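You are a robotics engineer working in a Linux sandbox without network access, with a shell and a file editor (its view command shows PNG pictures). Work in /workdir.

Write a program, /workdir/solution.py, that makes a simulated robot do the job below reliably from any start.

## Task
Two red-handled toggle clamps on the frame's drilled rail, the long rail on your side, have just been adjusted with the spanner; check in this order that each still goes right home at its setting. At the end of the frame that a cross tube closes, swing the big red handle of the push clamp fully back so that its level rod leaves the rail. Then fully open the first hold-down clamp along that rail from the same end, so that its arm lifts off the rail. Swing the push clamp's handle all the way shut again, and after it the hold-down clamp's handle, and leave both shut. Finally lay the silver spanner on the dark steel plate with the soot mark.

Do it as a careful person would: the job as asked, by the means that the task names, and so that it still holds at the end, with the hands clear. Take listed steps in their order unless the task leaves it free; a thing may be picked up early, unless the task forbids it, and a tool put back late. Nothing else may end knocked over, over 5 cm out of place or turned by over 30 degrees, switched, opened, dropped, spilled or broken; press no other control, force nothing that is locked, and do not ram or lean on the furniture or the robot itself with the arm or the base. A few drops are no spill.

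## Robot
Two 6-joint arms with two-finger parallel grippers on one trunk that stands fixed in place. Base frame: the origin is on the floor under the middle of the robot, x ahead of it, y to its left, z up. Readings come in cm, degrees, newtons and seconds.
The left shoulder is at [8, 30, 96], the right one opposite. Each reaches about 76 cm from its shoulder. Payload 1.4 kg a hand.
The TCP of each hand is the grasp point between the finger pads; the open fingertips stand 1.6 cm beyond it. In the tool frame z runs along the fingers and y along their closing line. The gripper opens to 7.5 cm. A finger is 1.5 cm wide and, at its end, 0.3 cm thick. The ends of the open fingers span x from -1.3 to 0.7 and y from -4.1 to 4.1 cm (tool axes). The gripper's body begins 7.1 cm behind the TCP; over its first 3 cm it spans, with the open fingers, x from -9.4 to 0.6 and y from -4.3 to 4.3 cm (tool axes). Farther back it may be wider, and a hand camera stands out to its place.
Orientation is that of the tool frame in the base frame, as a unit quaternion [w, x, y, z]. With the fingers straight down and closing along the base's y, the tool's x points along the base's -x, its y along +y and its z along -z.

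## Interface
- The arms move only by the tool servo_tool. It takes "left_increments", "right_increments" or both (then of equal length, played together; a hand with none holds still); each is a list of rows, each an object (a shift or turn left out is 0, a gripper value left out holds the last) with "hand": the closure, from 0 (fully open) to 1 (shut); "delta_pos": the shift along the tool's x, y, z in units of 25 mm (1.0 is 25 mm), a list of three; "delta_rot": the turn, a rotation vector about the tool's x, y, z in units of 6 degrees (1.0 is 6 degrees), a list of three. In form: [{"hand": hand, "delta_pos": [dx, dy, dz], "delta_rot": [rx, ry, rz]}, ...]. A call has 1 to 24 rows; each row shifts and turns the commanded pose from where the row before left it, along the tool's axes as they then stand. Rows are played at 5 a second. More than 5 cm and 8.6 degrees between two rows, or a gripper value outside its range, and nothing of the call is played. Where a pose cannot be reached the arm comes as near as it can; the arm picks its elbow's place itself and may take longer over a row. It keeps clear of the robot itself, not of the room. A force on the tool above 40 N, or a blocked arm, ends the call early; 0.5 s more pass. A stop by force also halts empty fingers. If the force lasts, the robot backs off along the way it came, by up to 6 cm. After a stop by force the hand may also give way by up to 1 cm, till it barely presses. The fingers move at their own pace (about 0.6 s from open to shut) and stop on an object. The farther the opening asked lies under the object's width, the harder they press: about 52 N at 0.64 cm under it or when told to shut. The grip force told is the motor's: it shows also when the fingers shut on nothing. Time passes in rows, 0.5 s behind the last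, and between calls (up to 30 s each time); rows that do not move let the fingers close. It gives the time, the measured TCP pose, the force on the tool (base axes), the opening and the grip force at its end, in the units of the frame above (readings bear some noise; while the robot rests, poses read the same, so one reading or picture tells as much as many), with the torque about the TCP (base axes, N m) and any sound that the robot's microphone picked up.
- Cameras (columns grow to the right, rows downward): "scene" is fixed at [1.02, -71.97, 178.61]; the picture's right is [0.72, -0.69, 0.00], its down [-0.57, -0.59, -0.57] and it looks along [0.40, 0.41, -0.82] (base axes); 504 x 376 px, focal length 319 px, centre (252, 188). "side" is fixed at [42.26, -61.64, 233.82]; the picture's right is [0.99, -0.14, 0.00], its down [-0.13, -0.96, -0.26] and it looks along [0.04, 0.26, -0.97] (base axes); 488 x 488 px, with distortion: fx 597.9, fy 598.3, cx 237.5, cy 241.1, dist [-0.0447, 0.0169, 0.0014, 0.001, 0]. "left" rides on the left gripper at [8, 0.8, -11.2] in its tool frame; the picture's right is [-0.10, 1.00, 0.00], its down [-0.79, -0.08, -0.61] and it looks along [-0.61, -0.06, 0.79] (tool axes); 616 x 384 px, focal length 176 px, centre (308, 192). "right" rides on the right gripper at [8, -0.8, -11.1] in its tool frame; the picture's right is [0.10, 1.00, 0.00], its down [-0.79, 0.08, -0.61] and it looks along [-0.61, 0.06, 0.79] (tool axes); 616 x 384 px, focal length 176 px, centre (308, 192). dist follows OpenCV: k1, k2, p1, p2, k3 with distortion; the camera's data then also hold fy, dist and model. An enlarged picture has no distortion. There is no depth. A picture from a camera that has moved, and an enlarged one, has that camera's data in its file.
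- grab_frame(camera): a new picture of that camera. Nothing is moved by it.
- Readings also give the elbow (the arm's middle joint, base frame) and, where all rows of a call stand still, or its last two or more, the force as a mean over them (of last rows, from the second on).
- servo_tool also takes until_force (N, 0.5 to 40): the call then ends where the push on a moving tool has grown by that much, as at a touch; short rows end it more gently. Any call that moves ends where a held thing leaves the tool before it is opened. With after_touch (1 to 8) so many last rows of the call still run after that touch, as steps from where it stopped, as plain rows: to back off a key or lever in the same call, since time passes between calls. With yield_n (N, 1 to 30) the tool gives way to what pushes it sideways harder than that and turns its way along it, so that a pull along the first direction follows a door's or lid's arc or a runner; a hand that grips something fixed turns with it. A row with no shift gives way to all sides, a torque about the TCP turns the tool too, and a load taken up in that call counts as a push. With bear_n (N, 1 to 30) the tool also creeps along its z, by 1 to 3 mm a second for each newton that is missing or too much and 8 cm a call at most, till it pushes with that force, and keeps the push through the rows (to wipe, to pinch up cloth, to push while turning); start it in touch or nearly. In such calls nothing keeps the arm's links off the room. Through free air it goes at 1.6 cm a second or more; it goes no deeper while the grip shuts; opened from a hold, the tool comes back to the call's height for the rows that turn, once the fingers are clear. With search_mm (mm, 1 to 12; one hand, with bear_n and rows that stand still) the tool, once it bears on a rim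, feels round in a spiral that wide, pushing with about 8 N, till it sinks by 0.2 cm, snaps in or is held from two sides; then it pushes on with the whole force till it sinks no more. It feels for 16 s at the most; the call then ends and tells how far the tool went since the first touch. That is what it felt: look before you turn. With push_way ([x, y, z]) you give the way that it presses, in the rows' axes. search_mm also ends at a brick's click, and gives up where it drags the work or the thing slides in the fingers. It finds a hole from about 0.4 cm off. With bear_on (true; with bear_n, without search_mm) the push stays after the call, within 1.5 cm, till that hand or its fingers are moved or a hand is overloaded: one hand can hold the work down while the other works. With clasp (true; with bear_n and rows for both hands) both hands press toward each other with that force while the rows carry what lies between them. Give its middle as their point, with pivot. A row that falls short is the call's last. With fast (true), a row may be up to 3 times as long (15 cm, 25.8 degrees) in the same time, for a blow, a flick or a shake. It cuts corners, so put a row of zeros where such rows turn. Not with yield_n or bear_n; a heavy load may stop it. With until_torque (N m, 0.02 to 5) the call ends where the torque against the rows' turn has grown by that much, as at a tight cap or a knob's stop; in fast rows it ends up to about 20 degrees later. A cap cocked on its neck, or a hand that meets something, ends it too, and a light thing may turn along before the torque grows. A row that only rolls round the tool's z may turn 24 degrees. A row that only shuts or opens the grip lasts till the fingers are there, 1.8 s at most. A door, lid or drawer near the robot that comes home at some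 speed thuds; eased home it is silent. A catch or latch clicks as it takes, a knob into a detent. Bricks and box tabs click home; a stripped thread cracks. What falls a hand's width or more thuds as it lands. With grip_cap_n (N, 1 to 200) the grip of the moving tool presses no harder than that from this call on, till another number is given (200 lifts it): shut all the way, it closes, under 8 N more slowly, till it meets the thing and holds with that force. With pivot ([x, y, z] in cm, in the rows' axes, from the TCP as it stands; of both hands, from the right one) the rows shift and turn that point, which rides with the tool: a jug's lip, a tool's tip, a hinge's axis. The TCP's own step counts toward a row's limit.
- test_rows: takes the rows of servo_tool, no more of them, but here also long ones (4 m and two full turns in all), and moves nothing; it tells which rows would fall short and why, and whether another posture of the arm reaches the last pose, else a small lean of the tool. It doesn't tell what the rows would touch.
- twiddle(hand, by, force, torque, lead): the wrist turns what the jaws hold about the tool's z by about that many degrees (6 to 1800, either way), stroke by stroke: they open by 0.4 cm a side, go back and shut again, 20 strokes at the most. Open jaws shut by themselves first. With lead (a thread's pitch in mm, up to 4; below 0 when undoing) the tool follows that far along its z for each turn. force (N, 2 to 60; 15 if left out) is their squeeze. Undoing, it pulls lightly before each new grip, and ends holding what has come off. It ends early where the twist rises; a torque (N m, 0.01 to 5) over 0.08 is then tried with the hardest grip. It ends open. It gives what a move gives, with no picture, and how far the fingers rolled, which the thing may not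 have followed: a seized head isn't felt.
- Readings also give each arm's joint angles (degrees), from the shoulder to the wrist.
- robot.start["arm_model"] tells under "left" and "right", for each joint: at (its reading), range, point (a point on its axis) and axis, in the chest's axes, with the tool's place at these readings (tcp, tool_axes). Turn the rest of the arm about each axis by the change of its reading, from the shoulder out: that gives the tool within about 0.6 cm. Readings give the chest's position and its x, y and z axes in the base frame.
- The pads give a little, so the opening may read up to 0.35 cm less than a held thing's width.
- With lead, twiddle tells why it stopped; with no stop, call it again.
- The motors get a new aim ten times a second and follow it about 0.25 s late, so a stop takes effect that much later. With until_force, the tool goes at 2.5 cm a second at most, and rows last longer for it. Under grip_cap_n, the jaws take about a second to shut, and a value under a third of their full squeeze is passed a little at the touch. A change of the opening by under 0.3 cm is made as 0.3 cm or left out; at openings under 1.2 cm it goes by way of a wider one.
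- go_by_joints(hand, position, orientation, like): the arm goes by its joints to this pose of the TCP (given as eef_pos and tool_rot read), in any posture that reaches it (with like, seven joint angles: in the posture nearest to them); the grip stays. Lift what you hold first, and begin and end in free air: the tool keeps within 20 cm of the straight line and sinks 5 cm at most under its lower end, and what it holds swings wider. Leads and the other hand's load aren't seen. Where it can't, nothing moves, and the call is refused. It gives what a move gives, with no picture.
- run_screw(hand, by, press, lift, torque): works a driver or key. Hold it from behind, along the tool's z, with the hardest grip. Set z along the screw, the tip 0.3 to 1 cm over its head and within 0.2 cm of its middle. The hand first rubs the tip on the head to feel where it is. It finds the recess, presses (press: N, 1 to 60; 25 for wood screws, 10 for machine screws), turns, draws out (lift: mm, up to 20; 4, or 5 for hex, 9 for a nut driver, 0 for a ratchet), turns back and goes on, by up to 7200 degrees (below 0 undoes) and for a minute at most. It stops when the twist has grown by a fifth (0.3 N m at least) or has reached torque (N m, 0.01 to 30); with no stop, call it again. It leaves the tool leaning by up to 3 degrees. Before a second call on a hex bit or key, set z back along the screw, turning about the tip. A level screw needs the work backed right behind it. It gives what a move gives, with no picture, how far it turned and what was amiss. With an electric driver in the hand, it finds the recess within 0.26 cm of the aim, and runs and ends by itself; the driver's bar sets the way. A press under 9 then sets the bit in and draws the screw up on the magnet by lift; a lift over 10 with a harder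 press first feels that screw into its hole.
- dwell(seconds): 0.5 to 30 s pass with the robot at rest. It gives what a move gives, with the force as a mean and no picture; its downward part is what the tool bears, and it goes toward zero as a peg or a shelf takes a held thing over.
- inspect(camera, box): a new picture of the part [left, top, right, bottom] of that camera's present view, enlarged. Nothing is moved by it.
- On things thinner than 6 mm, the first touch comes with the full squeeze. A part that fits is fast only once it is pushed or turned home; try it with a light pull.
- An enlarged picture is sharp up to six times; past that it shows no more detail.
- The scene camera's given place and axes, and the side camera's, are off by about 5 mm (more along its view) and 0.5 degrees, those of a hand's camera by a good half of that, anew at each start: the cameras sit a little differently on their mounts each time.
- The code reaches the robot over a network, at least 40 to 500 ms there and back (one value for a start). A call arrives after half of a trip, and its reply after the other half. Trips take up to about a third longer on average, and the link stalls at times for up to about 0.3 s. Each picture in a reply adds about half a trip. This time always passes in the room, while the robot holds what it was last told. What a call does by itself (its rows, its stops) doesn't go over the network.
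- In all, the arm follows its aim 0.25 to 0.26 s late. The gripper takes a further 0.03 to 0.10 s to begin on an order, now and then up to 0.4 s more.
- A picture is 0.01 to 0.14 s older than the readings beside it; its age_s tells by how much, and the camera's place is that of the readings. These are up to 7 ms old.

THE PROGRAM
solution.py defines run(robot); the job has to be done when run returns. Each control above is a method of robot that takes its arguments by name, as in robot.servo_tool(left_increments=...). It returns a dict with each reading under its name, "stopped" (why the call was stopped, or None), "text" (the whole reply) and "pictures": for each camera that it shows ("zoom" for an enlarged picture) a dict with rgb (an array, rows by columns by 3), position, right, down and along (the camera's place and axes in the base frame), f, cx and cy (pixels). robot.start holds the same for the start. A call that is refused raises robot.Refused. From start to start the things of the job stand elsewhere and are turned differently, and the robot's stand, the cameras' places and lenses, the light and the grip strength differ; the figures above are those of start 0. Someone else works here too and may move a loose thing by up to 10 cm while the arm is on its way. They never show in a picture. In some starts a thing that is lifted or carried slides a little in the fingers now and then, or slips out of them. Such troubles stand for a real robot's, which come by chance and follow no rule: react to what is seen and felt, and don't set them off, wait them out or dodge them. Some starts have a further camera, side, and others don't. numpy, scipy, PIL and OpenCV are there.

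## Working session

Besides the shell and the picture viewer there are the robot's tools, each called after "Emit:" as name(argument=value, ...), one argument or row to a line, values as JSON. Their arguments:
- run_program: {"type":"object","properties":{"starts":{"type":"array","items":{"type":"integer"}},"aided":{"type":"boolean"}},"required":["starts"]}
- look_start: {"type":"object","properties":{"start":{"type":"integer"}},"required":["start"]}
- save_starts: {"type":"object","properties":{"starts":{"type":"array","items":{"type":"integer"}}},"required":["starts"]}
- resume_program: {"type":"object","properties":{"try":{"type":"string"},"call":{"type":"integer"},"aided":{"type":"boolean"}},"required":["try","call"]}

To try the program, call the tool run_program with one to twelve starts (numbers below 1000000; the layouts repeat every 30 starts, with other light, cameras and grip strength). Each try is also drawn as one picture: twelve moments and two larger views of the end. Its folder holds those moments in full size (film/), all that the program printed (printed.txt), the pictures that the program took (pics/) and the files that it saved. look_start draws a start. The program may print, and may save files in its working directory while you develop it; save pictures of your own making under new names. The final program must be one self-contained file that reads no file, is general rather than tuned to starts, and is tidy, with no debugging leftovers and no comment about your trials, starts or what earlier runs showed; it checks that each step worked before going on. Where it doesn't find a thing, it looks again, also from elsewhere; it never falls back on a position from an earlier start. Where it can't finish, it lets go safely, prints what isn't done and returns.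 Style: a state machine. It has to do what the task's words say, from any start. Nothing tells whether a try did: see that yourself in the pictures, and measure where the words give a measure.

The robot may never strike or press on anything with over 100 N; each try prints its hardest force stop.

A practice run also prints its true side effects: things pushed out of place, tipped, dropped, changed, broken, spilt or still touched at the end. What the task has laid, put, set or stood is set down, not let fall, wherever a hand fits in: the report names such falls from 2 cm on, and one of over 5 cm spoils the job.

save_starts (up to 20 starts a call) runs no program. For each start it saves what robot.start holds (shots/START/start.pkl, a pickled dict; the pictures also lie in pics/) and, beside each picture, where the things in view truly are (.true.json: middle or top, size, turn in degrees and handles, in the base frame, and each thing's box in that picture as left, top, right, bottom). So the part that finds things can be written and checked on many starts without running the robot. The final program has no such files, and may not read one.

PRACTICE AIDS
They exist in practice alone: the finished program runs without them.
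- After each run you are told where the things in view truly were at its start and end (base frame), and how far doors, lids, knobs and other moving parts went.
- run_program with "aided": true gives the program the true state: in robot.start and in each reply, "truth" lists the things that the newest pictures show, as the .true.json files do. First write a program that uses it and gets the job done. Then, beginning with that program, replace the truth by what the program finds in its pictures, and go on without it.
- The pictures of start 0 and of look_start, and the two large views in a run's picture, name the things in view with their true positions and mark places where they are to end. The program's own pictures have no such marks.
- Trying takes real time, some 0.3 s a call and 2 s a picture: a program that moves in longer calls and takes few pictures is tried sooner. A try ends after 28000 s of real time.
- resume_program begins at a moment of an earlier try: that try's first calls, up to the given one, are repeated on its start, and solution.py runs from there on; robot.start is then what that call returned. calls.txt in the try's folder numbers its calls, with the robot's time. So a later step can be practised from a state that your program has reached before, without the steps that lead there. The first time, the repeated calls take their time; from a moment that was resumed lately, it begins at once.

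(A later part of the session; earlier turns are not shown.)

View /workdir/runs/029_start72022/film.png

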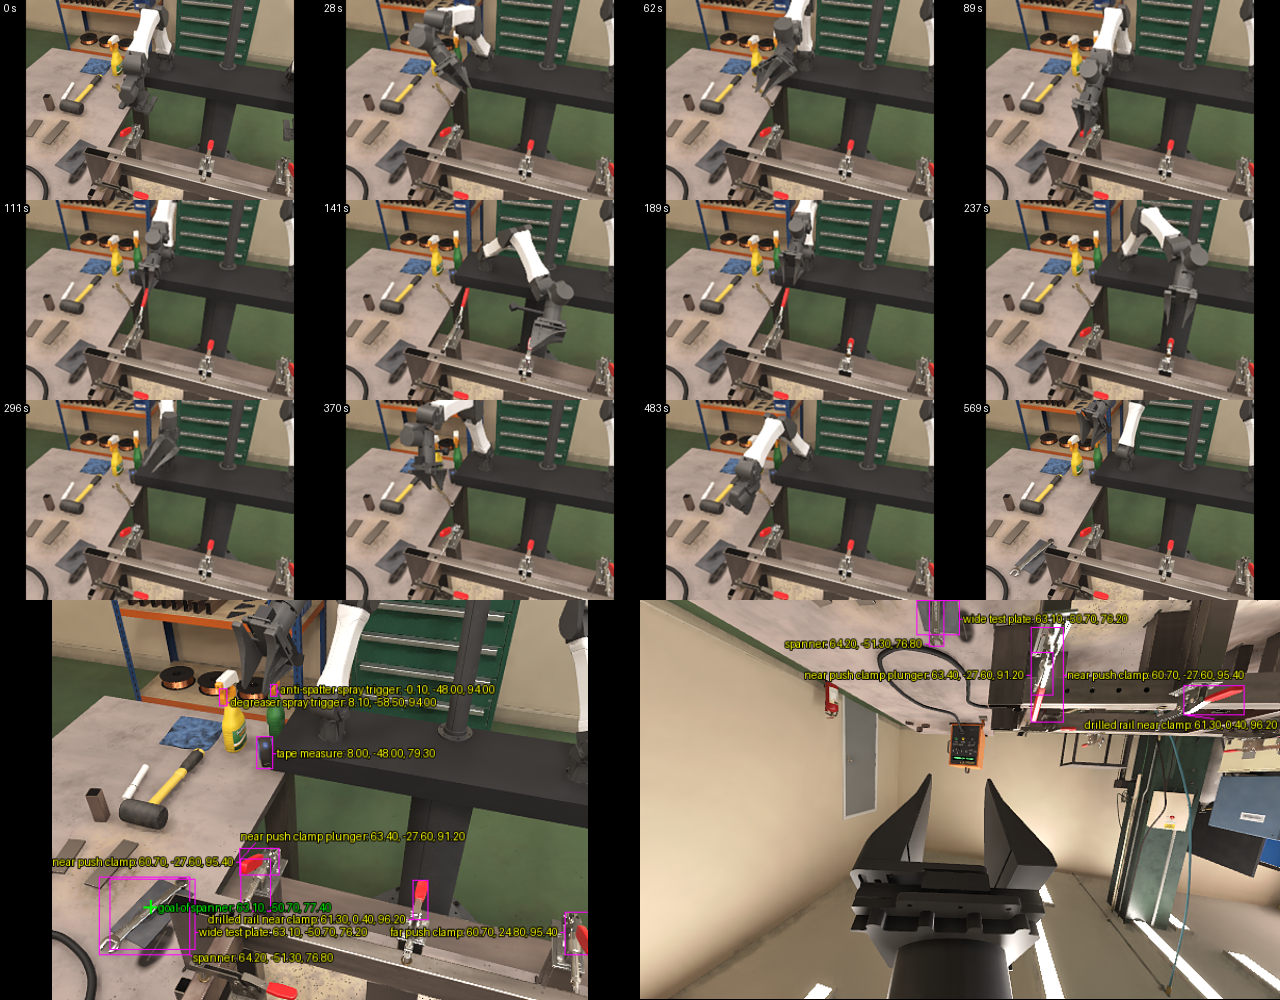

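```bash
cd /workdir; sed -n 1,520p solution.py
```

```text
"""Checks two toggle clamps of a welding jig, then lays the spanner on the sooty plate.

The jig is found by its red grips, which also serve to calibrate the cameras and the arms. Each handle
is led along its arc till it stands, and its angle is then measured in a picture. The spanner and the
plate are found by their outlines. Job, at the end, is the state machine that runs it all.
"""
from collections import Counter, defaultdict
from contextlib import suppress
from dataclasses import dataclass, replace
from enum import Enum
from itertools import compress, permutations, product

import cv2
import numpy as np
from scipy.linalg import block_diag
from scipy.spatial.transform import Rotation

# ---------------------------------------------------------------------------------------------
# Geometry. Lengths are in cm and angles in degrees; a pose is a 4 x 4 matrix or an array of them.
# ---------------------------------------------------------------------------------------------

X, Y, Z = 0, 1, 2


def about(axis, deg):
    """Rotation matrices about a coordinate axis."""
    a = np.radians(np.asarray(deg, float))
    i, j = (axis + 1) % 3, (axis + 2) % 3
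    m = np.zeros(a.shape + (3, 3))
    m[..., axis, axis] = 1
    m[..., i, i] = m[..., j, j] = np.cos(a)
    m[..., j, i], m[..., i, j] = np.sin(a), -np.sin(a)
    return m


def pose_of(place=(0, 0, 0), axes=np.eye(3)):
    place = np.asarray(place, float)
    pose = np.zeros(np.broadcast_shapes(place.shape[:-1], axes.shape[:-2]) + (4, 4))
    pose[..., :3, :3], pose[..., :3, 3], pose[..., 3, 3] = axes, place, 1
    return pose


def shift(x=0.0, y=0.0, z=0.0):
    return pose_of(np.stack(np.broadcast_arrays(x, y, z), -1))


def turn(axis, deg):
    return pose_of(axes=about(axis, deg))


def origin(pose):
    return pose[..., :3, 3]


def carry(pose, points):
    """Points given in the frame of a pose, in the frame around it."""
    return points @ np.swapaxes(pose[..., :3, :3], -1, -2) + pose[..., None, :3, 3]


def spin(vector):
    return Rotation.from_rotvec(vector, degrees=True).as_matrix()


def spin_vector(axes):
    return Rotation.from_matrix(axes).as_rotvec(degrees=True)


def gap(pose, base):
    """Shift and rotation vector, in the outer axes, that lead from base to pose."""
    return np.r_[origin(pose) - origin(base), spin_vector(pose[:3, :3] @ base[:3, :3].T)]


def nudged(pose, step):
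    return pose_of(origin(pose) + step[:3], spin(step[3:]) @ pose[..., :3, :3])


def motion(step):
    return pose_of(step[:3], spin(step[3:6]))


def bearing(vector):
    return np.degrees(np.arctan2(vector[..., 1], vector[..., 0]))


def wrap(deg):
    return (np.asarray(deg) + 180) % 360 - 180


def norm(vectors):
    return np.linalg.norm(vectors, axis=-1)


class Setback(Exception):
    """A step did not work out and may be tried again."""


# ---------------------------------------------------------------------------------------------
# The welding jig, in its own frame: the origin is on the floor under the push clamp's hinge,
# x points at the drilled rail and y along it, away from the closed end.
# ---------------------------------------------------------------------------------------------

@dataclass(frozen=True, eq=False)
class Clamp:
    """A toggle clamp's handle. Its red grip runs along x of root; sections are (distance, width, height).

    It is hard to move below the angle stiff; elsewhere force (N) at pinch_at on the grip is enough.
    """
    name: str
    hinge: tuple
    root: np.ndarray
    sections: tuple
    sense: int
    travel: float
    stiff: float
    pinch_at: float
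    force: float
    facing: float = 0.0

    def grip(self, angle):
        """Pose of the grip's root when the handle is opened by that angle."""
        return pose_of(self.hinge, about(Z, self.facing) @ about(Y, self.sense * np.asarray(angle))) @ self.root

    def vertices(self, angle):
        octagon = [(a * y, b * z) for y, z in ((0.5, 0.36), (0.38, 0.5)) for a, b in product((-1, 1), repeat=2)]
        return carry(self.grip(angle), np.array([(x, y * w, z * h) for x, w, h in self.sections for y, z in octagon]))

    def balls(self, angle):
        line = np.linspace(self.hinge, origin(self.grip(angle) @ shift(self.sections[-1][0] - 1.2)), 8)
        return np.c_[line, np.full(len(line), 1.2)]


PUSH = Clamp('push clamp', (0, 0, 90.2), shift(6.33, 0, 4.42) @ turn(Y, -33.5),
             ((0, 1.2, 1.82), (3.6, 1.2, 2.22), (7.15, 1.15, 2.02), (7.6, 1.1, 1.36), (7.75, 0.7, 0.85)),
             sense=-1, travel=115, stiff=0, pinch_at=5.2, force=11)
HOLD = Clamp('hold-down clamp', (10.9, 28.0, 95.6), shift(-2.22, 0, 0.61) @ turn(Y, 180),
             ((0, 1.4, 0.72), (1.6, 1.77, 0.85), (3.5, 1.63, 0.8), (3.82, 1.4, 0.78), (4.1, 0.74, 0.6)),
             sense=1, travel=62, stiff=7, pinch_at=2.8, force=8)
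CLAMPS = (PUSH, HOLD,
          replace(PUSH, name='far push clamp', hinge=(0, 52.4, 90.2)),
          replace(HOLD, name='far hold-down clamp', hinge=(10.9, 78.2, 95.6)),
          replace(HOLD, name='end tube clamp', hinge=(29.8, 8.6, 95.6), facing=-90),
          replace(HOLD, name='cross tube clamp', hinge=(30.4, 60.7, 95.6), facing=-90),
          replace(HOLD, name='plain rail clamp', hinge=(50.6, 27.9, 95.6), facing=180))

BENCH = 76.0
BENCH_EDGE = -12.5
SIDE_BENCH, SIDE_BENCH_REACH = (-13, -24), (37, 15)
RED = 0.17

# Room that the arms keep out of, as lower and upper corners.
JIG_BOXES = np.array([
    [(16.9, -11, 0), (60, 150, 95)],            # rails, tubes and end stops
    [(26, -2, 0), (60, 150, 99.5)],             # clamps beyond the drilled rail
    *[[(-0.7, y - 2.3, 0), (17, y + 2.3, 92.5)] for y in (0, 52.4)],      # push clamps' bodies
    *[[(9.7, y - 2.2, 0), (20.3, y + 2.2, 94)] for y in (28, 78.2)],      # hold-down clamps' bases
    *[[(13, y - 1, 0), (20.3, y + 1, 103.5)] for y in (28, 78.2)],        # their arms, raised or not
    [(-70, -90, 0), (-10, -36.3, 80.5)],        # tools at the back of the side bench
    [(-16.3, -52, 0), (-10, -33.2, 82.5)],      # mallet's head
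    [(-50, -25, 0), (-43, -18, 82.5)],          # tape measure
    [(-46, -22, 0), (-41.3, -17, 82.5)],
    [(-70, -36, 0), (-43.2, -28, 97.5)],          # spray bottles
    [(-70, -26, 0), (-51, -15, 97.5)],
])
UNKNOWN_BOXES = np.array([[(40, -200, 0), (300, 200, 103.5)]])
ROBOT_BOXES = np.array([
    [(-8, -44, 77.5), (15.3, 44, 85.5)],        # chest
    [(-5, -4, 0), (3, 4, 200)],                 # mast
    *[[(1, y - 5, 80), (12, y + 5, 100)] for y in (-30, 30)],             # shoulders
])


def box_distance(points, boxes):
    beyond = np.maximum(boxes[:, 0] - points[..., None, :], points[..., None, :] - boxes[:, 1])
    return (norm(np.maximum(beyond, 0)) + np.minimum(beyond.max(-1), 0)).min(-1)


def ball_distance(points, balls):
    return (norm(points[..., None, :] - balls[..., None, :, :3]) - balls[..., None, :, 3]).min(-1)


# ---------------------------------------------------------------------------------------------
# Seeing the clamps
# ---------------------------------------------------------------------------------------------

class View:
    """A picture and its camera's pose. A hand camera's view also holds the arm's joint readings."""

    def __init__(self, name, picture, joints=None):
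        self.name, self.joints = name, joints
        self.rgb = np.asarray(picture['rgb'], np.float32)
        self.given = pose_of(picture['position'], np.array([picture[k] for k in ('right', 'down', 'along')]).T)
        self.pose = self.given
        self.f = picture['f']
        self.centre = np.array([picture['cx'], picture['cy']]) - 0.5
        self.size = np.array(self.rgb.shape[1::-1])
        r, g, b = cv2.split(cv2.GaussianBlur(self.rgb, (0, 0), 0.6))
        self.red = (r - np.maximum(g, b) - np.abs(g - b)) / (r + 25)

    def lens(self, points):
        """Pixels of points in the camera's frame."""
        return self.centre + self.f * points[..., :2] / np.maximum(points[..., 2:], 1e-3)

    def project(self, points):
        return self.lens(carry(np.linalg.inv(self.pose), points))

    def holds(self, pixels):
        return ((pixels > 1) & (pixels < self.size - 2)).all(-1)

    def shows(self, pixels):
        """Which pixels lie in the picture and beside the gripper."""
        return self.holds(pixels) & ((self.joints is None) | beside_gripper((pixels - self.centre) / self.f))

    def at_height(self, pixels, z):
        """Where the rays through those pixels that look down meet a level plane."""
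        rays = np.c_[(pixels - self.centre) / self.f, np.ones(len(pixels))] @ self.pose[:3, :3].T
        rays = rays[rays[:, 2] < 0]
        return origin(self.pose) + rays * ((z - origin(self.pose)[2]) / rays[:, 2:])

    def red_spots(self):
        _, _, stats, centres = cv2.connectedComponentsWithStats((self.red > RED).astype(np.uint8))
        areas = stats[1:, cv2.CC_STAT_AREA]
        return centres[1:][[i for i in np.argsort(-areas)[:24] if areas[i] >= 6]]


def beside_gripper(slopes):
    """Whether a hand camera's rays (right and down, over along) pass the wedge that the gripper fills."""
    return np.abs(slopes[..., 0]) > np.minimum(2 * slopes[..., 1] + 0.65, 0.8)


def sample(image, pixels):
    return cv2.remap(image, np.clip(pixels, -9, 9999).astype(np.float32), None, cv2.INTER_LINEAR,
                     borderMode=cv2.BORDER_REPLICATE)


def silhouette(pixels, count=48):
    """Evenly spaced points round a convex body, as blends of its vertices, and their outward normals."""
    ring = cv2.convexHull(pixels.astype(np.float32), returnPoints=False)[:, 0]
    sides = pixels[np.roll(ring, -1)] - pixels[ring]
    run = np.r_[0, np.cumsum(norm(sides))]
    share, side = np.modf(np.interp((np.arange(count) + 0.5) / count * run[-1], run, np.arange(len(run))))
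    side = side.astype(int)
    blend = np.zeros((count, len(pixels)))
    blend[np.arange(count), ring[side]] = 1 - share
    blend[np.arange(count), np.roll(ring, -1)[side]] += share
    return blend, sides[side, ::-1] * [1, -1] / norm(sides[side])[:, None]


def red_edges(view, pixels, normals, reach):
    """How far along each normal the nearest edge from red to not red lies; inf where there is none."""
    steps = np.linspace(-reach, reach, 41)
    profile = sample(view.red, pixels[:, None] + steps[:, None] * normals[:, None])
    profile = profile - np.clip(0.5 * profile.max(1, keepdims=True), RED, 0.3)
    falls = (profile[:, :-1] > 0) & (profile[:, 1:] <= 0)
    places = steps[:-1] + (steps[1] - steps[0]) * profile[:, :-1] / np.maximum(-np.diff(profile), 1e-6)
    places = np.where(falls, places, np.inf)
    return places[np.arange(len(places)), np.abs(places).argmin(1)]


def match_outline(view, outline, normals, leaps, tolerance):
    """Finds a grip's outline where expected or a leap away: offsets along the normals, and their weights."""
    size = np.sqrt(cv2.contourArea(outline.astype(np.float32)))
    found = []
    for leap in np.r_[[[0, 0]], leaps]:
        offsets = red_edges(view, outline + leap, normals, 2 + 0.3 * size)
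        weights = np.exp(-(offsets / (0.7 + tolerance * size)) ** 2)
        found.append((np.where(weights > 0, offsets, 0) + normals @ leap, weights))
    return max(found, key=lambda match: match[1].sum())


@dataclass
class Fit:
    """How the jig (shift and turn in the camera's frame) and one handle's angle differ from what was expected."""
    change: np.ndarray
    covariance: np.ndarray
    matches: dict


def fit_grips(views, sight, covariance, angles, target):
    """Lays the grips' outlines on those in one camera's views, the nearest first.

    sight is the jig's expected pose in the camera's frame; the target's handle may turn as well.
    """
    def vertices(clamp, change):
        return carry(motion(change) @ sight, clamp.vertices(angles[clamp] + change[6] * (clamp is target)))

    change, prior, terms = np.zeros(7), np.linalg.inv(covariance), {}
    spots = {view: view.red_spots() for view in views}
    for sweep, clamp in product(range(5), sorted(angles, key=lambda clamp: norm(vertices(clamp, change)).min())):
        points = np.array([vertices(clamp, change + step) for step in 0.01 * np.eye(8, 7, -1)])
        for view in views:
            terms.pop((clamp, view), None)
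            pixels = view.lens(points)
            if (view.holds if clamp is target else view.shows)(pixels[0]).mean() < 0.6 or points[0, :, 2].min() < 3:
                continue
            blend, normals = silhouette(pixels[0])
            outline, flow = blend @ pixels[0], blend @ (pixels[1:] - pixels[0]) / 0.01
            drift = flow.mean(1)
            scatter = drift.T @ np.linalg.solve(prior + sum(term[0] for term in terms.values()), drift) + np.eye(2)
            leaps = spots[view] - outline.mean(0)
            likely = (leaps @ np.linalg.inv(scatter) * leaps).sum(1) < (16 if sweep < 2 else 0)
            offsets, weights = match_outline(view, outline, normals, leaps[likely], 0.15 if sweep < 2 else 0.05)
            noise = np.hypot(0.5, 0.04 * view.f / points[0, :, 2].mean())
            slopes = (flow * normals).sum(-1)
            weighted = slopes * weights * np.clip(4 * weights.mean() - 1.4, 0, 1) / (8 * noise ** 2)
            terms[clamp, view] = weighted @ slopes.T, weighted @ (offsets + change @ slopes), weights.mean()
        covariance = np.linalg.inv(prior + sum(term[0] for term in terms.values()))
        change = covariance @ sum((term[1] for term in terms.values()), np.zeros(7))
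    matches = {clamp: max(terms.get((clamp, view), (0, 0, 0))[2] for view in views) for clamp in angles}
    return Fit(change, covariance, matches)


def read_angle(view, sight, covariance, clamp):
    """A handle's angle, its variance and how well the grip's outline matches there."""
    def match(angle):
        pixels = view.lens(carry(sight, clamp.vertices(angle)))
        blend, normals = silhouette(pixels)
        return match_outline(view, blend @ pixels, normals, np.zeros((0, 2)), 0.15)[1].sum()

    guess = max(np.arange(0, clamp.travel + 2, 2), key=match)
    fit = fit_grips([view], sight, block_diag(covariance, 25), {clamp: guess}, clamp)
    return guess + fit.change[6], fit.covariance[6, 6], fit.matches[clamp]


class Calibration:
    """Kalman filter for the jig's place, how each camera sits on its mount and the joints' offsets."""

    def __init__(self, jig, cameras, models):
        spreads = {'jig': (4, 4, 8)}
        spreads.update({name: (0.5, 0.5, 1.0, 0.5, 0.5, 0.5) for name in cameras})
        spreads.update({side: (0.3, 0.3, 0.6, 0.3, 0.3, 0.3, 1, 1, 1, 3, 3, 3.5) for side in models})
        ends = np.cumsum([len(spread) for spread in spreads.values()])
        self.slots = {name: slice(end - len(spreads[name]), end) for name, end in zip(spreads, ends)}
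        self.state = np.r_[origin(jig)[:2], bearing(jig[:3, X]), np.zeros(ends[-1] - 3)]
        self.covariance = np.diag(np.concatenate(list(spreads.values())) ** 2)
        self.models = models

    def jig(self, step=0):
        x, y, yaw = (self.state + step)[self.slots['jig']]
        return shift(x, y) @ turn(Z, yaw)

    def offsets(self, side):
        return self.state[self.slots[side]][6:]

    def camera(self, view, step=0):
        errors = (self.state + step)[self.slots[view.name]]
        pose = view.given @ motion(errors)
        if view.joints is None:
            return pose
        true, read = self.models[view.name].forward(np.array([view.joints + errors[6:], view.joints]))
        return true @ np.linalg.inv(read) @ pose

    def expect(self, view):
        """The jig's pose in the view's camera frame, its covariance and how it changes with the state."""
        sight, *moved = [np.linalg.inv(self.camera(view, step)) @ self.jig(step)
                         for step in 0.01 * np.eye(len(self.state) + 1, len(self.state), -1)]
        slopes = np.array([gap(pose @ np.linalg.inv(sight), np.eye(4)) for pose in moved]).T / 0.01
        play = np.repeat((0.02, 0.01) if view.joints is None else (0.1, 0.2), 3)
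        return sight, slopes @ self.covariance @ slopes.T + np.diag(play ** 2), slopes

    def observe(self, views, angles, least, target=None):
        """Learns from one camera's views, if their grips match well enough; tells how well each matches."""
        sight, covariance, slopes = self.expect(views[0])
        fit = fit_grips(views, sight, block_diag(covariance, 1 if angles.get(target) else 0.01), angles, target)
        change = fit.change[:6]
        if sum(fit.matches.values()) < least or change @ np.linalg.solve(covariance, change) > 40:
            return dict.fromkeys(angles, 0)
        gain = self.covariance @ slopes.T @ np.linalg.inv(covariance)
        self.state = self.state + gain @ change
        self.covariance = self.covariance - gain @ (covariance - fit.covariance[:6, :6]) @ gain.T
        return fit.matches


def guess_jig(view):
    """Poses of the jig that put two red spots on the two clamps' grips, those that explain most spots first."""
    grips = np.array([clamp.vertices(0).mean(0) for clamp in CLAMPS])
    spots = view.at_height(view.red_spots(), grips[:, 2].mean())
    spots = spots[norm(spots[:, :2]) < 160]
    slack = 2.5 if view.joints is None else 6
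    guesses = []
    for first, second in permutations(spots, 2):
        jig = turn(Z, bearing(second - first) - bearing(grips[1] - grips[0]))
        jig = shift(*((first + second) / 2 - carry(jig, grips[:2]).mean(0))[:2]) @ jig
        misses = norm(carry(jig, grips)[:, None] - spots).min(1)
        if misses[0] < slack and origin(np.linalg.inv(jig))[0] < 0:
            guesses.append((np.minimum(misses, 2.5 * slack).sum(), jig))
    return [jig for _, jig in sorted(guesses, key=lambda guess: guess[0])[:3]]


# ---------------------------------------------------------------------------------------------
# Seeing the spanner and the plate. Places and directions in a top view are complex numbers.
# ---------------------------------------------------------------------------------------------

SCALE = 5  # pixels to a cm in a top view
GOOD_MATCH = 0.5


def line(start, end, weight):
    """Rows of place, direction and weight along a straight edge."""
    places = np.linspace(start, end, int(abs(end - start) * SCALE))
    return np.c_[places, np.gradient(places), np.full(len(places), weight / len(places))]


def arc(centre, radius, first, last, weight):
    spokes = radius * np.exp(1j * np.radians(np.linspace(first, last, 40)))
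    return np.c_[centre + spokes, 1j * spokes, np.full(len(spokes), weight / len(spokes))]


def rectangle(length, width, weight):
    corners = (length * np.array([1, -1, -1, 1]) + 1j * width * np.array([1, 1, -1, -1])) / 2
    return np.concatenate([line(a, b, weight * abs(b - a) / (2 * length + 2 * width))
                           for a, b in zip(corners, np.roll(corners, -1))])


@dataclass(frozen=True, eq=False)
class Shape:
    """A flat steel thing: its edges, where it is bluer or less blue than the bench, and where it is plain grey."""
    name: str
    edges: np.ndarray
    blue: np.ndarray
    grey: np.ndarray


SPANNER = Shape('spanner',
                edges=np.concatenate([arc(-9.3, 1.37, 40, 320, 0.2), arc(-9.3, 0.93, 0, 351, 0.22),
                                      arc(9.1, 1.9, 60, 300, 0.2),
                                      *[line(-7.8 + 0.8 * side, 4.5 + 0.8 * side, 0.15) for side in (1j, -1j)],
                                      *[line(4.5 + 0.85 * side, 7.2 + 1.1 * side, 0.04) for side in (1j, -1j)]]),
                blue=np.concatenate([line(-7 + side, 6 + side, weight)
                                     for side, weight in ((0j, 0.1), (2j, -0.05), (-2j, -0.05))]),
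                grey=rectangle(12, 0.8, 0.5))
PLATE = Shape('plate', edges=rectangle(15, 9, 0.5), blue=np.r_[rectangle(13.4, 7.4, 0.5), rectangle(16.6, 10.6, -0.5)],
              grey=rectangle(13.4, 7.4, 0.2))


def patch(middle, reach):
    """Nine points that span the bench round a pose."""
    return carry(middle, np.array(list(product((-1, 0, 1), (-1, 0, 1), (0,)))) * [*reach, 0])


def stencil(places, values):
    reach = 12 * SCALE
    pixels = np.round(places * SCALE) + reach * (1 + 1j)
    image = np.zeros((2 * reach + 1, 2 * reach + 1), np.float32)
    np.add.at(image, (pixels.imag.astype(int), pixels.real.astype(int)), values)
    return image


def top_view(view, middle, reach):
    """Maps round a pose: the edges' doubled directions, what is bluer than the bench, what is coloured or black."""
    x, y = np.meshgrid(*(np.arange(-side * SCALE, side * SCALE + 1) / SCALE for side in reach))
    pixels = view.project(carry(middle, np.dstack([x, y, np.full_like(x, 0.5)])))
    seen = cv2.erode(view.holds(pixels).astype(np.uint8), np.ones((5, 5))) > 0
    colours = np.log(cv2.GaussianBlur(sample(view.rgb, pixels), (0, 0), 0.8) + 20)
    slope_y, slope_x = np.gradient(colours, axis=(0, 1))
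    edges = ((slope_x + 1j * slope_y) ** 2).mean(-1)
    edges /= np.abs(edges) + 0.025 ** 2
    light = colours[..., 0] >= np.percentile(colours[..., 0], 60)
    red, green, blue = np.moveaxis(colours - np.median(colours[light], 0), -1, 0)
    unlike_steel = np.maximum((np.abs(blue - red - 0.07) - 0.27) / 0.15, (-green - 0.8) / 0.3)
    maps = np.dstack([edges.real, edges.imag, np.clip((blue - red) / 0.12, 0, 1), -np.clip(unlike_steel, 0, 1)])
    return (maps * seen[..., None]).astype(np.float32)


def find_shape(view, shape, middle, reach, yaws=range(0, 360, 3)):
    """The score and pose of the shape's best match within reach (along x and y) of a pose on the bench."""
    maps = top_view(view, middle, np.add(reach, 12))
    places, ways, weights = shape.edges.T
    found = []
    for yaw in yaws:
        turned = np.exp(1j * np.radians(yaw))
        across = -weights * (turned * ways / np.abs(ways)) ** 2
        pattern = np.dstack([stencil(turned * places, across.real), stencil(turned * places, across.imag),
                             *[stencil(turned * area[:, 0], area[:, 2].real) for area in (shape.blue, shape.grey)]])
        _, score, _, pixel = cv2.minMaxLoc(cv2.matchTemplate(maps, pattern, cv2.TM_CCORR))
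        found.append((score, middle @ shift(*np.divide(pixel, SCALE) - reach) @ turn(Z, yaw)))
    return max(found, key=lambda match: match[0])


# ---------------------------------------------------------------------------------------------
# The arms
# ---------------------------------------------------------------------------------------------

# Balls (x, y, z, radius) that cover each link, in its own frame.
UPPER_ARM = np.array([(0, 0, 13, 4.5), (0, 0, 20, 4.5), (0, 0, 26.4, 5)])
FOREARM = np.array([(-5, 0, 4, 4.5), (-6, 0, 9, 3.7), (-6, 0, 14, 3.5), (-6, 0, 19, 3.5), (-6, 0, 24.5, 4)])
WRIST = np.array([(0, 0, 7.4, 3.7), (-6.5, 0, 7.4, 3.7)])
PALM = np.array([(-4.4, 0, -12.5, 3.3), (3.5, 0, -12.4, 1.3), (8.7, 0, -12.3, 2.2),
                 *[(x, y, -7.5, 2.7) for x in (-8, -2) for y in (-3.6, 0, 3.6)]])
FINGERS = np.array([(x, side * y, z, r) for side in (-1, 1)
                    for x, y, z, r in ((-0.3, 2.3, 0.7, 1.0), (-1.1, 2.6, -1.5, 1.7), (-5, 3, -3.6, 1.7))])
STIFFNESS = np.array([80, 80, 80, 10, 10, 10])  # N m per radian
LEAST_BEND = 8


class Kinematics:
    """Closed-form model of one arm: a yaw joint, three pitch joints, wrist yaw and roll.

    offsets are the true joint angles less their readings.
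    """

    def __init__(self, start, side):
        model = start['arm_model'][side]
        at, axes, points, ranges = (np.delete(np.array(model[k], float), 2, 0)
                                    for k in ('at', 'axis', 'point', 'range'))
        chest = np.array(start['chest position'])
        points, tcp = points + chest, np.array(model['tcp']) + chest
        mirror = np.sign(axes[0][2])
        sign, zero = np.array([mirror, 1, 1, 1, mirror, mirror]), np.array([0, 0, 0, 0, 90, 0])
        frames = self.frames((at - zero) * sign)
        self.base = points[0]
        self.links = [frames[i].T @ (points[i + 1] - points[i]) * [i < 3, 0, 1] for i in range(4)]
        self.links.append(frames[5].T @ (tcp - points[3] - frames[3] @ self.links[3]))
        self.ranges = np.sort((ranges.T - zero) * sign, axis=0) + [[1], [-1]]
        self.ranges[0, 2] = LEAST_BEND - np.degrees(np.arctan2(self.links[2][0], self.links[2][2]))
        self.offsets = np.zeros(6)

    def limited(self, q):
        return np.clip(q, *self.ranges + self.offsets)

    @staticmethod
```

```bash
cd /workdir; sed -n 520,1000p solution.py
```

```text
    @staticmethod
    def frames(q):
        out, frame = [], np.eye(3)
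        for i, axis in enumerate((Z, Y, Y, Y, X, Z)):
            frame = frame @ about(axis, q[..., i])
            out.append(frame)
        return out

    def chain(self, q):
        """Places of the shoulder, elbow, wrist pitch joint, wrist centre and TCP, and the links' axes."""
        frames, places, place = self.frames(q), [], self.base
        for frame, link in zip(frames[:4] + frames[5:], self.links):
            place = place + frame @ link
            places.append(place)
        return places, frames

    def forward(self, q):
        places, frames = self.chain(q)
        return pose_of(places[-1], frames[-1])

    def inverse(self, pose):
        """Elbow-up joint angles of poses, and how many degrees they stay inside the joints' ranges."""
        shoulder, upper, fore, wrist, hand = self.links
        centre = origin(pose) - pose[..., :3, :3] @ hand - self.base
        yaw = bearing(centre)
        local = about(Z, -yaw) @ pose[..., :3, :3]
        pitch = np.arctan2(local[..., 0, 2], local[..., 2, 2])
        side = -np.arcsin(np.clip(local[..., 1, 2], -1, 1))
        roll = np.arctan2(local[..., 1, 0], local[..., 1, 1])
        out = norm(centre[..., :2]) - shoulder[0] - wrist[2] * np.sin(pitch)
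        up = centre[..., 2] - shoulder[2] - wrist[2] * np.cos(pitch)
        a, b, span = norm(upper), norm(fore), np.hypot(out, up)
        bend = np.arccos(np.clip((span ** 2 - a * a - b * b) / (2 * a * b), -1, 1))
        lean = np.arctan2(out, up) - np.arctan2(b * np.sin(bend), a + b * np.cos(bend))
        first = lean - np.arctan2(upper[0], upper[2])
        second = lean + bend - np.arctan2(fore[0], fore[2]) - first
        q = wrap(np.degrees(np.stack([np.radians(yaw), first, second, pitch - first - second, side, roll], -1)))
        room = np.minimum(q - self.offsets - self.ranges[0], self.ranges[1] + self.offsets - q).min(-1)
        return q, room - 10 * np.maximum(span - a - b, 0)

    def pushing(self, pose, force):
        """The pose to command so that the soft joints exert that force (N) while the tool is at pose."""
        q = self.inverse(pose)[0]
        places, frames = self.chain(q)
        axes = np.array([frame[:, axis] for frame, axis in zip(frames, (Z, Y, Y, Y, X, Z))])
        levers = (places[4] - [self.base, *places[:4], places[3]]) / 100
        return self.forward(self.limited(q + np.degrees(np.cross(axes, levers) @ force / STIFFNESS)))

    def balls(self, q):
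        """The balls of the upper arm, forearm, wrist, palm and fingers, in that order."""
        places, frames = self.chain(q)
        parts = (UPPER_ARM, 0, 1), (FOREARM, 1, 2), (WRIST, 2, 3), (PALM, 4, 5), (FINGERS, 4, 5)
        centres = np.concatenate([carry(pose_of(places[i], frames[k]), part[:, :3]) for part, i, k in parts], -2)
        radii = np.concatenate([part[:, 3:] for part, _, _ in parts])
        return np.concatenate([centres, np.broadcast_to(radii, centres.shape[:-1] + (1,))], -1)


class Room:
    """What one arm has to keep clear of. Till the jig is found, that is everything ahead that is as low as it."""

    def __init__(self, model, jig, balls):
        self.model, self.jig, self.balls = model, jig, balls

    def distance(self, points):
        """From the jig and from what stands on the bench."""
        if self.jig is None:
            return box_distance(points, UNKNOWN_BOXES)
        return box_distance(carry(np.linalg.inv(self.jig), points), JIG_BOXES)

    def clearance(self, q, touching=False):
        """The arm's least distance from anything; touching lets the fingers meet the bench and the handles."""
        balls = self.model.balls(q)
        inner, outer = balls[..., :len(UPPER_ARM) + 3, :], balls[..., len(UPPER_ARM) + 2:, :]
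        points, hand = outer[..., :3], slice(-len(PALM) - len(FINGERS), None)
        free = np.minimum(points[..., 2] - BENCH, ball_distance(points, self.balls))
        if touching:
            free[..., -len(FINGERS):] = np.inf
        free[..., hand] = np.minimum(free[..., hand], ball_distance(points[..., hand, :], inner))
        free = np.minimum(free, np.minimum(self.distance(points), box_distance(points, ROBOT_BOXES)))
        wrist = balls[..., len(UPPER_ARM) + len(FOREARM), :3] - self.model.base
        from_yaw_axis = (wrist * about(Z, q[..., 0])[..., X]).sum(-1)
        return np.minimum((free - outer[..., 3]).min(-1), from_yaw_axis - 4)

    def strain(self, poses, touching=False, spare=3):
        """0 for poses with joint range and clearance to spare, 1 or more for those that can't be taken."""
        q, room = self.model.inverse(poses)
        strain = np.clip(1 - room / 16, 0, 9) ** 2
        near = room > -5
        strain[near] += np.clip(1 - self.clearance(q[near], touching) / spare, 0, 9) ** 2
        return strain

    def route(self, start, goal):
        """Joint angles along the clearest short way: straight, or with the arm raised or drawn in on the way."""
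        lifts = np.array([(0, -shoulder, elbow, 0, 0, 0) for shoulder, elbow in
                          ((0, 0), (10, 0), (25, 0), (45, 0), (30, 30), (60, 50), (0, -20), (10, -45))])
        ends = self.clearance(np.array([start, goal]))
        wanted = np.interp(np.arange(40), [0, 4, 35, 39], np.minimum([ends[0], 5, 5, ends[1]], 5))
        best = None
        for first, last in product(start + lifts, goal + lifts):
            corners = self.model.limited(np.array([start, first, last, goal]))
            corners[1:3, 2] = np.maximum(corners[1:3, 2], 35)
            run = np.r_[0, np.cumsum(np.abs(np.diff(corners, axis=0)).max(1) + 1e-6)]
            way = np.stack([np.interp(np.linspace(0, run[-1], 40), run, joint) for joint in corners.T], -1)
            lack = np.maximum(wanted - self.clearance(way), 0).max()
            if best is None or lack + run[-1] / 200 < best[0]:
                best = lack + run[-1] / 200, corners, way
        _, corners, way = best
        if self.clearance(way).min() < min(0.5, ends.min() - 0.5):
            raise Setback('no free way for the arm')
        return np.concatenate([np.linspace(a, b, int(np.abs(b - a).max() / 4) + 2)[1:]
                               for a, b in zip(corners, corners[1:])])


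class Arm:
    """Moves one arm. Poses are true ones, but for commanded, which is in terms of the readings."""

    def __init__(self, robot, side):
        self.robot, self.side = robot, side
        self.model = Kinematics(robot.start, side)
        self.outward = np.sign(self.model.base[1])
        self.commanded = self.read(robot.start)
        self.first_view = View(side, robot.start['pictures'][side], self.joints)
        self.camera = np.linalg.inv(self.commanded) @ self.first_view.given

    def read(self, reply):
        quaternion = np.roll(reply[f'{self.side}_tool_rot'], -1)
        pose = pose_of(reply[f'{self.side}_eef_pos'], Rotation.from_quat(quaternion).as_matrix())
        self.joints, self.opening = self.model.inverse(pose)[0], reply[f'{self.side}_grip_width']
        return pose

    @property
    def q(self):
        return self.joints + self.model.offsets

    @property
    def pose(self):
        return self.model.forward(self.q)

    @property
    def aim(self):
        return self.model.forward(self.model.inverse(self.commanded)[0] + self.model.offsets)

    def servo(self, rows, **options):
        reply = self.robot.servo_tool(**{f'{self.side}_increments': rows}, **options)
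        pose = self.read(reply)
        cut_short = 'out of reach' in reply['text']
        if not reply['stopped'] and not cut_short:
            return True
        self.commanded = pose
        if not reply['stopped']:
            # Only a stop makes the commanded pose the measured one; here it has to be asked for.
            with suppress(self.robot.Refused):
                self.read(self.robot.go_by_joints(hand=self.side, position=reply[f'{self.side}_eef_pos'],
                                                  orientation=reply[f'{self.side}_tool_rot'],
                                                  like=reply[f'{self.side}_joint angles']))
        return False

    def play(self, poses, pace=4.5):
        """Commands the poses one after another, at most pace cm a row; tells whether all rows ran."""
        rows, trail = [], [self.commanded]
        for q in self.model.limited(self.model.inverse(np.array(poses))[0]):
            step = gap(self.model.forward(q - self.model.offsets), trail[-1])
            count = int(max(norm(step[:3]) / pace, norm(step[3:]) / min(4 * pace, 8))) + 1
            for _ in range(count):
                inward = trail[-1][:3, :3].T / count
                rows.append({'delta_pos': (inward @ step[:3] / 2.5).tolist(),
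                             'delta_rot': (inward @ step[3:] / 6).tolist()})
                trail.append(nudged(trail[-1], step / count))
        for first in range(0, len(rows), 24):
            if not self.servo(rows[first:first + 24]):
                return False
            self.commanded = trail[min(first + 24, len(rows))]
        return True

    def move(self, poses, pace=4.5):
        if not self.play(poses, pace):
            raise Setback(f'the {self.side} arm was stopped on its way')

    def settle(self, pose, within=0.2):
        """Goes straight to a pose nearby, and makes up for what friction and sag leave undone."""
        for attempt in range(5):
            miss = gap(pose, self.pose)
            aim = nudged(self.aim, miss * (0.8 if attempt else 1))
            if norm(miss[:3]) < within and norm(miss[3:]) < 10 * within or norm(origin(aim - pose)) > 2:
                return
            self.move([aim], pace=1.2)

    def touch_down(self, pose):
        """Lowers the tool onto the surface expected at the pose, till the soft arm no longer follows its aim."""
        self.settle(shift(z=1.5) @ pose, within=0.3)
        heights = []
        while len(heights) < 14 and self.play([shift(z=-0.4) @ self.aim]):
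            heights.append(self.pose[2, 3] - pose[2, 3])
            landed = len(heights) > 3 and heights[-4] - 0.35 < heights[-1] < 0.7
            if landed or heights[-1] < -1.5 or self.pose[2, 3] - self.aim[2, 3] > 1.3:
                self.move([shift(z=0.4) @ self.aim])
                return

    def set_fingers(self, opening, force=200):
        if not any(self.servo([{'hand': 1 - opening / 7.5}, {}, {}], grip_cap_n=force) for _ in range(3)):
            raise Setback(f'the {self.side} fingers were stopped')

    def relax(self):
        """Takes the load off whatever the hand holds or presses on."""
        self.play([self.pose], pace=2)


# ---------------------------------------------------------------------------------------------
# Working a clamp
# ---------------------------------------------------------------------------------------------

STAND_OFF = 6.0
FINGER_PLAY = 2.6
OVERRUN = 0.75  # how far the hand aims beyond a handle's open stop


@dataclass
class Stroke:
    """One way to hold a clamp's grip while it goes from start to end.

    With roll 0 the fingers pinch the grip's sides and may pivot on them, from the first pitch to the last.
    With roll 90 they clasp its top and underside and turn with it.
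    """
    clamp: Clamp
    start: float
    end: float
    at: float
    heading: float
    roll: float
    pitches: tuple = None

    def tool(self, angle):
        """The tool's pose in the jig's frame."""
        grip = self.clamp.grip(angle) @ shift(self.at)
        if self.roll:
            return grip @ turn(Z, self.heading) @ turn(Y, -90) @ turn(Z, self.roll)
        first, last = self.pitches
        pitch = first + (last - first) * np.clip((angle - self.start) / (self.end - self.start), 0, 1)
        return pose_of(origin(grip), about(Z, self.heading) @ about(Y, 90 + pitch))

    def kind(self):
        return self.clamp, self.end > self.start, self.heading, self.roll

    def angle_at(self, place):
        """The handle's angle that goes with a place of the TCP."""
        angles = np.arange(self.clamp.travel + 1.0)
        return angles[norm(origin(self.tool(angles)) - place).argmin()]

    def width(self):
        """The fingers' opening on the grip; it is wider where they pinch it askew."""
        _, width, height = np.max(self.clamp.sections, 0)
        return height if self.roll else width + 3.3 * np.tan(np.radians(abs(self.heading)))


def possible_strokes(clamp, start, end, stiff):
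    """Strokes with how awkward each is. Only a deep, straight clasp gets a handle over its dead centre."""
    if stiff:
        return [(Stroke(clamp, start, end, 1.4, heading, roll), abs(heading) / 60)
                for heading, roll in product((-20, -10, 0, 10, 20), (-90, 90))]
    pitches = range(0, 61, 10)
    return [(Stroke(clamp, start, end, clamp.pinch_at * lever, heading, 0, (first, last)),
             1 - lever + abs(heading) / 12 + (abs(first - 35) + abs(last - 35) + abs(first - last)) / 300)
            for lever, heading, first, last in product((1, 0.75, 0.55), (-20, -10, 0, 10, 20), pitches, pitches)
            if abs(first - last) <= abs(end - start) / 2]


def lever_over(arm, stroke, jig, force):
    """Turns the clasped grip through the clamp's stiff part while the hand pushes the same way."""
    sense = np.sign(stroke.end - stroke.start)
    offset = gap(arm.pose, jig @ stroke.tool(stroke.start))
    for share in (0.25, 0.5, 0.75, 1):
        angle = stroke.start + share * (stroke.end - stroke.start)
        pose = nudged(jig @ stroke.tool(angle), offset)
        way = origin(jig @ stroke.tool(angle + sense)) - origin(jig @ stroke.tool(angle))
        aim = arm.model.pushing(pose, min(1.5 * share, 1) * force * way / norm(way))
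        if not arm.play([aim] * 3, pace=2) or arm.opening < stroke.width() / 2:
            return


def swing(arm, stroke, jig, most):
    """Leads the held grip along its arc, pushing harder where it lags; tells whether it came to a stand."""
    sense = np.sign(stroke.end - stroke.start)
    offset = gap(arm.pose, jig @ stroke.tool(stroke.start))
    hinge = origin(jig @ pose_of(stroke.clamp.hinge)) + offset[:3]
    axis = jig[:3, Y] * stroke.clamp.sense * sense
    angle, force, step, stalls = stroke.start, 1.0, 8, 0
    for _ in range(45):
        spoke = np.cross(axis, np.cross(origin(arm.pose) - hinge, axis))
        way = np.cross(axis, spoke) / norm(spoke)
        lead = np.clip(angle + sense * step, -step, stroke.clamp.travel + np.degrees(OVERRUN / norm(spoke)))
        pose = nudged(jig @ stroke.tool(lead), offset)
        if not arm.play([arm.model.pushing(pose, force * way)] * 2, pace=2):
            most -= 1
        now = origin(arm.pose) - hinge
        gain = np.degrees(np.arctan2(now @ way, now @ spoke / norm(spoke)))
        angle += sense * gain
        stalls = stalls + 1 if force >= most and gain < 1.5 else 0
        if stalls == 2 or sense * (angle - stroke.end) > 20 or arm.opening < stroke.width() / 2:
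            break
        force = np.clip(force + 2 * (1 - gain / step), 0, most)
    return stalls == 2


# ---------------------------------------------------------------------------------------------
# Moving the spanner
# ---------------------------------------------------------------------------------------------

PLATE_THICKNESS = 0.4
CARRY_HEIGHT = 2.6
HOVER_HEIGHT = 6.0
SPANNER_SPINE = np.linspace((-9.2, 0, 0.5), (9.2, 0, 0.5), 7)


@dataclass
class Transfer:
    """A grip on the spanner (the tool's pose in its frame) and the spanner's poses on its way."""
    grip: np.ndarray
    way: np.ndarray
    cost: float


def spanner_grips():
    """Grips across the shank, how the spanner turns into each as the fingers shut, and how awkward each is.

    Leaning the hand, gripping off the middle and coming at the shank askew all add reach.
    """
    leans, offsets = (-25, -12, 0, 12, 22, 30, 36, 42), (-5, -3, 0, 2, 4, 5.5)
    end, lean, behind, skew = np.array(list(product((0, 180), leans, offsets, (-22, 0, 22)))).T
    places = turn(Z, end) @ shift(-behind)
    return (places @ turn(Y, 180 - lean) @ shift(-0.2, 0, -1.6), places @ turn(Z, skew) @ np.linalg.inv(places),
            (lean / 70) ** 2 + (behind / 8) ** 2 + (skew / 35) ** 2)


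def crowding(room, poses):
    """Like Room.strain, for the spanner itself."""
    points = carry(poses, SPANNER_SPINE)
    free = np.minimum(room.distance(points), box_distance(points, ROBOT_BOXES)).min(-1)
    return np.clip(1 - (free - 1) / 3, 0, 2) ** 2


def carrying_way(room, grip, start, end):
    """The cost and poses of a low way that stays over the bench and clear of what lies on it.

    A spanner that reaches under the robot's chest is drawn out before it is lifted.
    """
    to_jig = np.linalg.inv(room.jig)
    first, last = (np.r_[origin(pose), bearing(pose[:3, X])] for pose in to_jig @ [start, end])
    twist, high = wrap(last[3] - first[3]), BENCH + CARRY_HEIGHT
    covered = box_distance(carry(start, SPANNER_SPINE), ROBOT_BOXES).min() < 3
    ways, costs = [], []
    for turned, share, ahead, inward, drawn in product((twist, twist - np.copysign(360, twist)), (0, 0.5, 1),
                                                       (0.2, 0.5, 0.8), (5, 9, 13), (0, 5)):
        via = np.array([first[0] + ahead * (last[0] - first[0]), BENCH_EDGE - inward, high, first[3] + share * turned])
        out = first[:2] + drawn * (via - first)[:2] / norm((via - first)[:2])
        lifted = (*out, first[2] + 0.3, first[3]) if covered else (*first[:2], high, first[3])
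        corners = [(*out, high, first[3]), via, (*last[:2], high, first[3] + turned)]
        x, y, z, yaw = np.concatenate([[lifted], *np.linspace(corners[:2], corners[1:], 10, axis=1)]).T
        ways.append(room.jig @ shift(x, y, z) @ turn(Z, yaw))
        costs.append(np.hypot(np.diff(x), np.diff(y)).sum() / 150 + drawn / 15 + abs(inward - 9) / 100)
    ways = np.array(ways)
    crowded = crowding(room, ways[:, 1:])
    costs = costs + room.strain(ways @ grip, touching=True).max(1) + crowded.max(1) + crowded.mean(1)
    return costs.min(), np.r_[[start], ways[costs.argmin()], [end]]


class TransferPlanner:
    """Plans how the spanner gets to the plate. It shuns tool poses like those with which a pick-up failed."""

    def __init__(self, room, plate, failed):
        self.room, self.plate, self.failed = room, plate, failed

    def strain(self, poses, height):
        return self.room.strain(np.array([poses, shift(z=height) @ poses]), touching=True).max(0)

    def onto(self, spanner, targets, drawbacks):
        """The best way to bring the spanner to one of the target poses with a single grip, if there is one."""
        grips, turns, costs = spanner_grips()
        starts = spanner @ turns
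        picking = self.strain(starts @ grips, HOVER_HEIGHT)
        costs = costs + picking + np.maximum(crowding(self.room, starts) - crowding(self.room, spanner), 0)
        for pose in self.failed:
            costs += 0.7 * (norm(origin((starts @ grips - pose) @ shift(-4, 0, -10))) < 3)
        drawbacks, options = drawbacks + crowding(self.room, targets), []
        for start, grip, cost in compress(zip(starts, grips, costs), picking < 1):
            placing = self.strain(targets @ grip, CARRY_HEIGHT)
            twists = np.abs(wrap(bearing(targets[:, :3, X]) - bearing(start[:3, X])))
            totals = np.where(placing < 1, cost + placing + drawbacks + twists / 900, np.inf)
            options.append((totals.min(), grip, start, targets[totals.argmin()]))
        best = None
        for cost, grip, start, target in sorted(options, key=lambda option: option[0])[:25]:
            if cost >= (best.cost - 0.1 if best else np.inf):
                break
            detour, way = carrying_way(self.room, grip, start, target)
            if self.room.strain(way @ grip, touching=True).max() < 1 and (not best or cost + detour / 2 < best.cost):
                best = Transfer(grip, way, cost + detour / 2)
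        return best

    def onto_plate(self, spanner):
        """A transfer to the plate's middle, lengthwise if it can be; a far plate may be met a little short."""
        short, yaw = np.array(list(product((0, 1, 2), range(0, 360, 10)))).T
        back = (self.room.model.base - origin(self.plate)) * [1, 1, 0]
        targets = pose_of(short[:, None] * back / norm(back)) @ self.plate @ shift(z=PLATE_THICKNESS) @ turn(Z, yaw)
        return self.onto(spanner, targets, (short / 2.2) ** 2 + 0.2 * np.sin(np.radians(yaw)) ** 2)

    def onto_open_bench(self, spanner):
        """A transfer to where the hand has room for another grip, with the spanner pointing away from the arm."""
        along, inward, yaw = np.array(list(product(range(-36, 9, 3), (7, 10, 13), range(0, 360, 20)))).T
        targets = self.room.jig @ shift(along, BENCH_EDGE - inward, BENCH) @ turn(Z, yaw)
        reach = origin(targets) - self.room.model.base
        drawbacks = (((norm(reach[:, :2]) - 48) / 12) ** 2 + 2 * (norm(origin(targets - self.plate)) < 19)
                     + 2 * np.sin(np.radians(bearing(targets[:, :3, X]) - bearing(reach))) ** 2)
        best = np.argsort(drawbacks)[:200]
        return self.onto(spanner, targets[best], drawbacks[best])

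    def next_transfer(self, spanner):
        """Straight to the plate, unless that is so strained that changing grip on the way is easier."""
        direct = self.onto_plate(spanner)
        if direct and direct.cost < 1:
            return direct
        first = self.onto_open_bench(spanner)
        second = first and self.onto_plate(first.way[-1])
        if second and (not direct or max(first.cost, second.cost) + 0.5 < direct.cost):
            return first
        if not direct:
            raise Setback('the hand cannot bring the spanner to the plate')
        return direct


# ---------------------------------------------------------------------------------------------
# The robot in its work cell
# ---------------------------------------------------------------------------------------------

REST_POSTURES = np.array([(yaw, *shape, 0, 0) for yaw in range(-90, 91, 15)
                          for shape in ((-35, 110, 45), (-60, 150, 5))], float)
LOOKING_POSTURES = np.random.default_rng(0).uniform((-80, -55, 30, -75, -75, -108), (80, 85, 160, 80, 75, 108),
                                                    (40000, 6))


class Cell:
    """The robot together with what it knows of the jig."""

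    def __init__(self, robot):
        self.robot = robot
        self.arms = [Arm(robot, 'right'), Arm(robot, 'left')]
        self.cameras = {name: View(name, picture) for name, picture in robot.start['pictures'].items()
                        if name not in ('right', 'left')}
        self.calibration = self.worker = None
        self.calibrated = set()
        self.angles = dict.fromkeys(CLAMPS, 0.0)
        self.shut_sights = {}
        self.eyes = defaultdict(list)
        self.efforts, self.uses = Counter(), Counter()

    @property
    def jig(self):
        return self.calibration and self.calibration.jig()

    # Getting about

    def room(self, arm, angles=None, alone=False):
        balls = [other.model.balls(other.q) for other in self.arms if other is not arm and not alone]
        if self.calibration:
            handles = np.concatenate([clamp.balls((angles or self.angles)[clamp]) for clamp in CLAMPS[:4]])
            balls.append(np.c_[carry(self.jig, handles[:, :3]), handles[:, 3]])
        return Room(arm.model, self.jig, np.concatenate(balls))

    def travel(self, arm, pose):
        way = self.room(arm).route(arm.q, arm.model.inverse(pose)[0])
        arm.move(arm.model.forward(np.r_[way, way[-1:]]))

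    def lift(self, arm):
        """Takes the hand up to the clamps' height, after a step aside that frees it from whatever is near."""
        arm.set_fingers(2)
        steps = np.array([length * about(Z, way)[:, X] for length, way in product((0, 4, 8), range(0, 360, 20))])
        rise = (0, 0, max(99 - arm.pose[2, 3], 0))
        ways = pose_of(np.r_[np.linspace(steps / 5, steps, 5), np.linspace(steps, steps + rise, 6)]) @ arm.pose
        costs = self.room(arm).strain(ways, spare=5).mean(0) + norm(steps) / 100
        if not any(arm.play(ways[:, choice]) for choice in np.argsort(costs)[:5]):
            raise Setback(f'the {arm.side} hand does not come free')

    def rest(self, arm, points, always=False):
```

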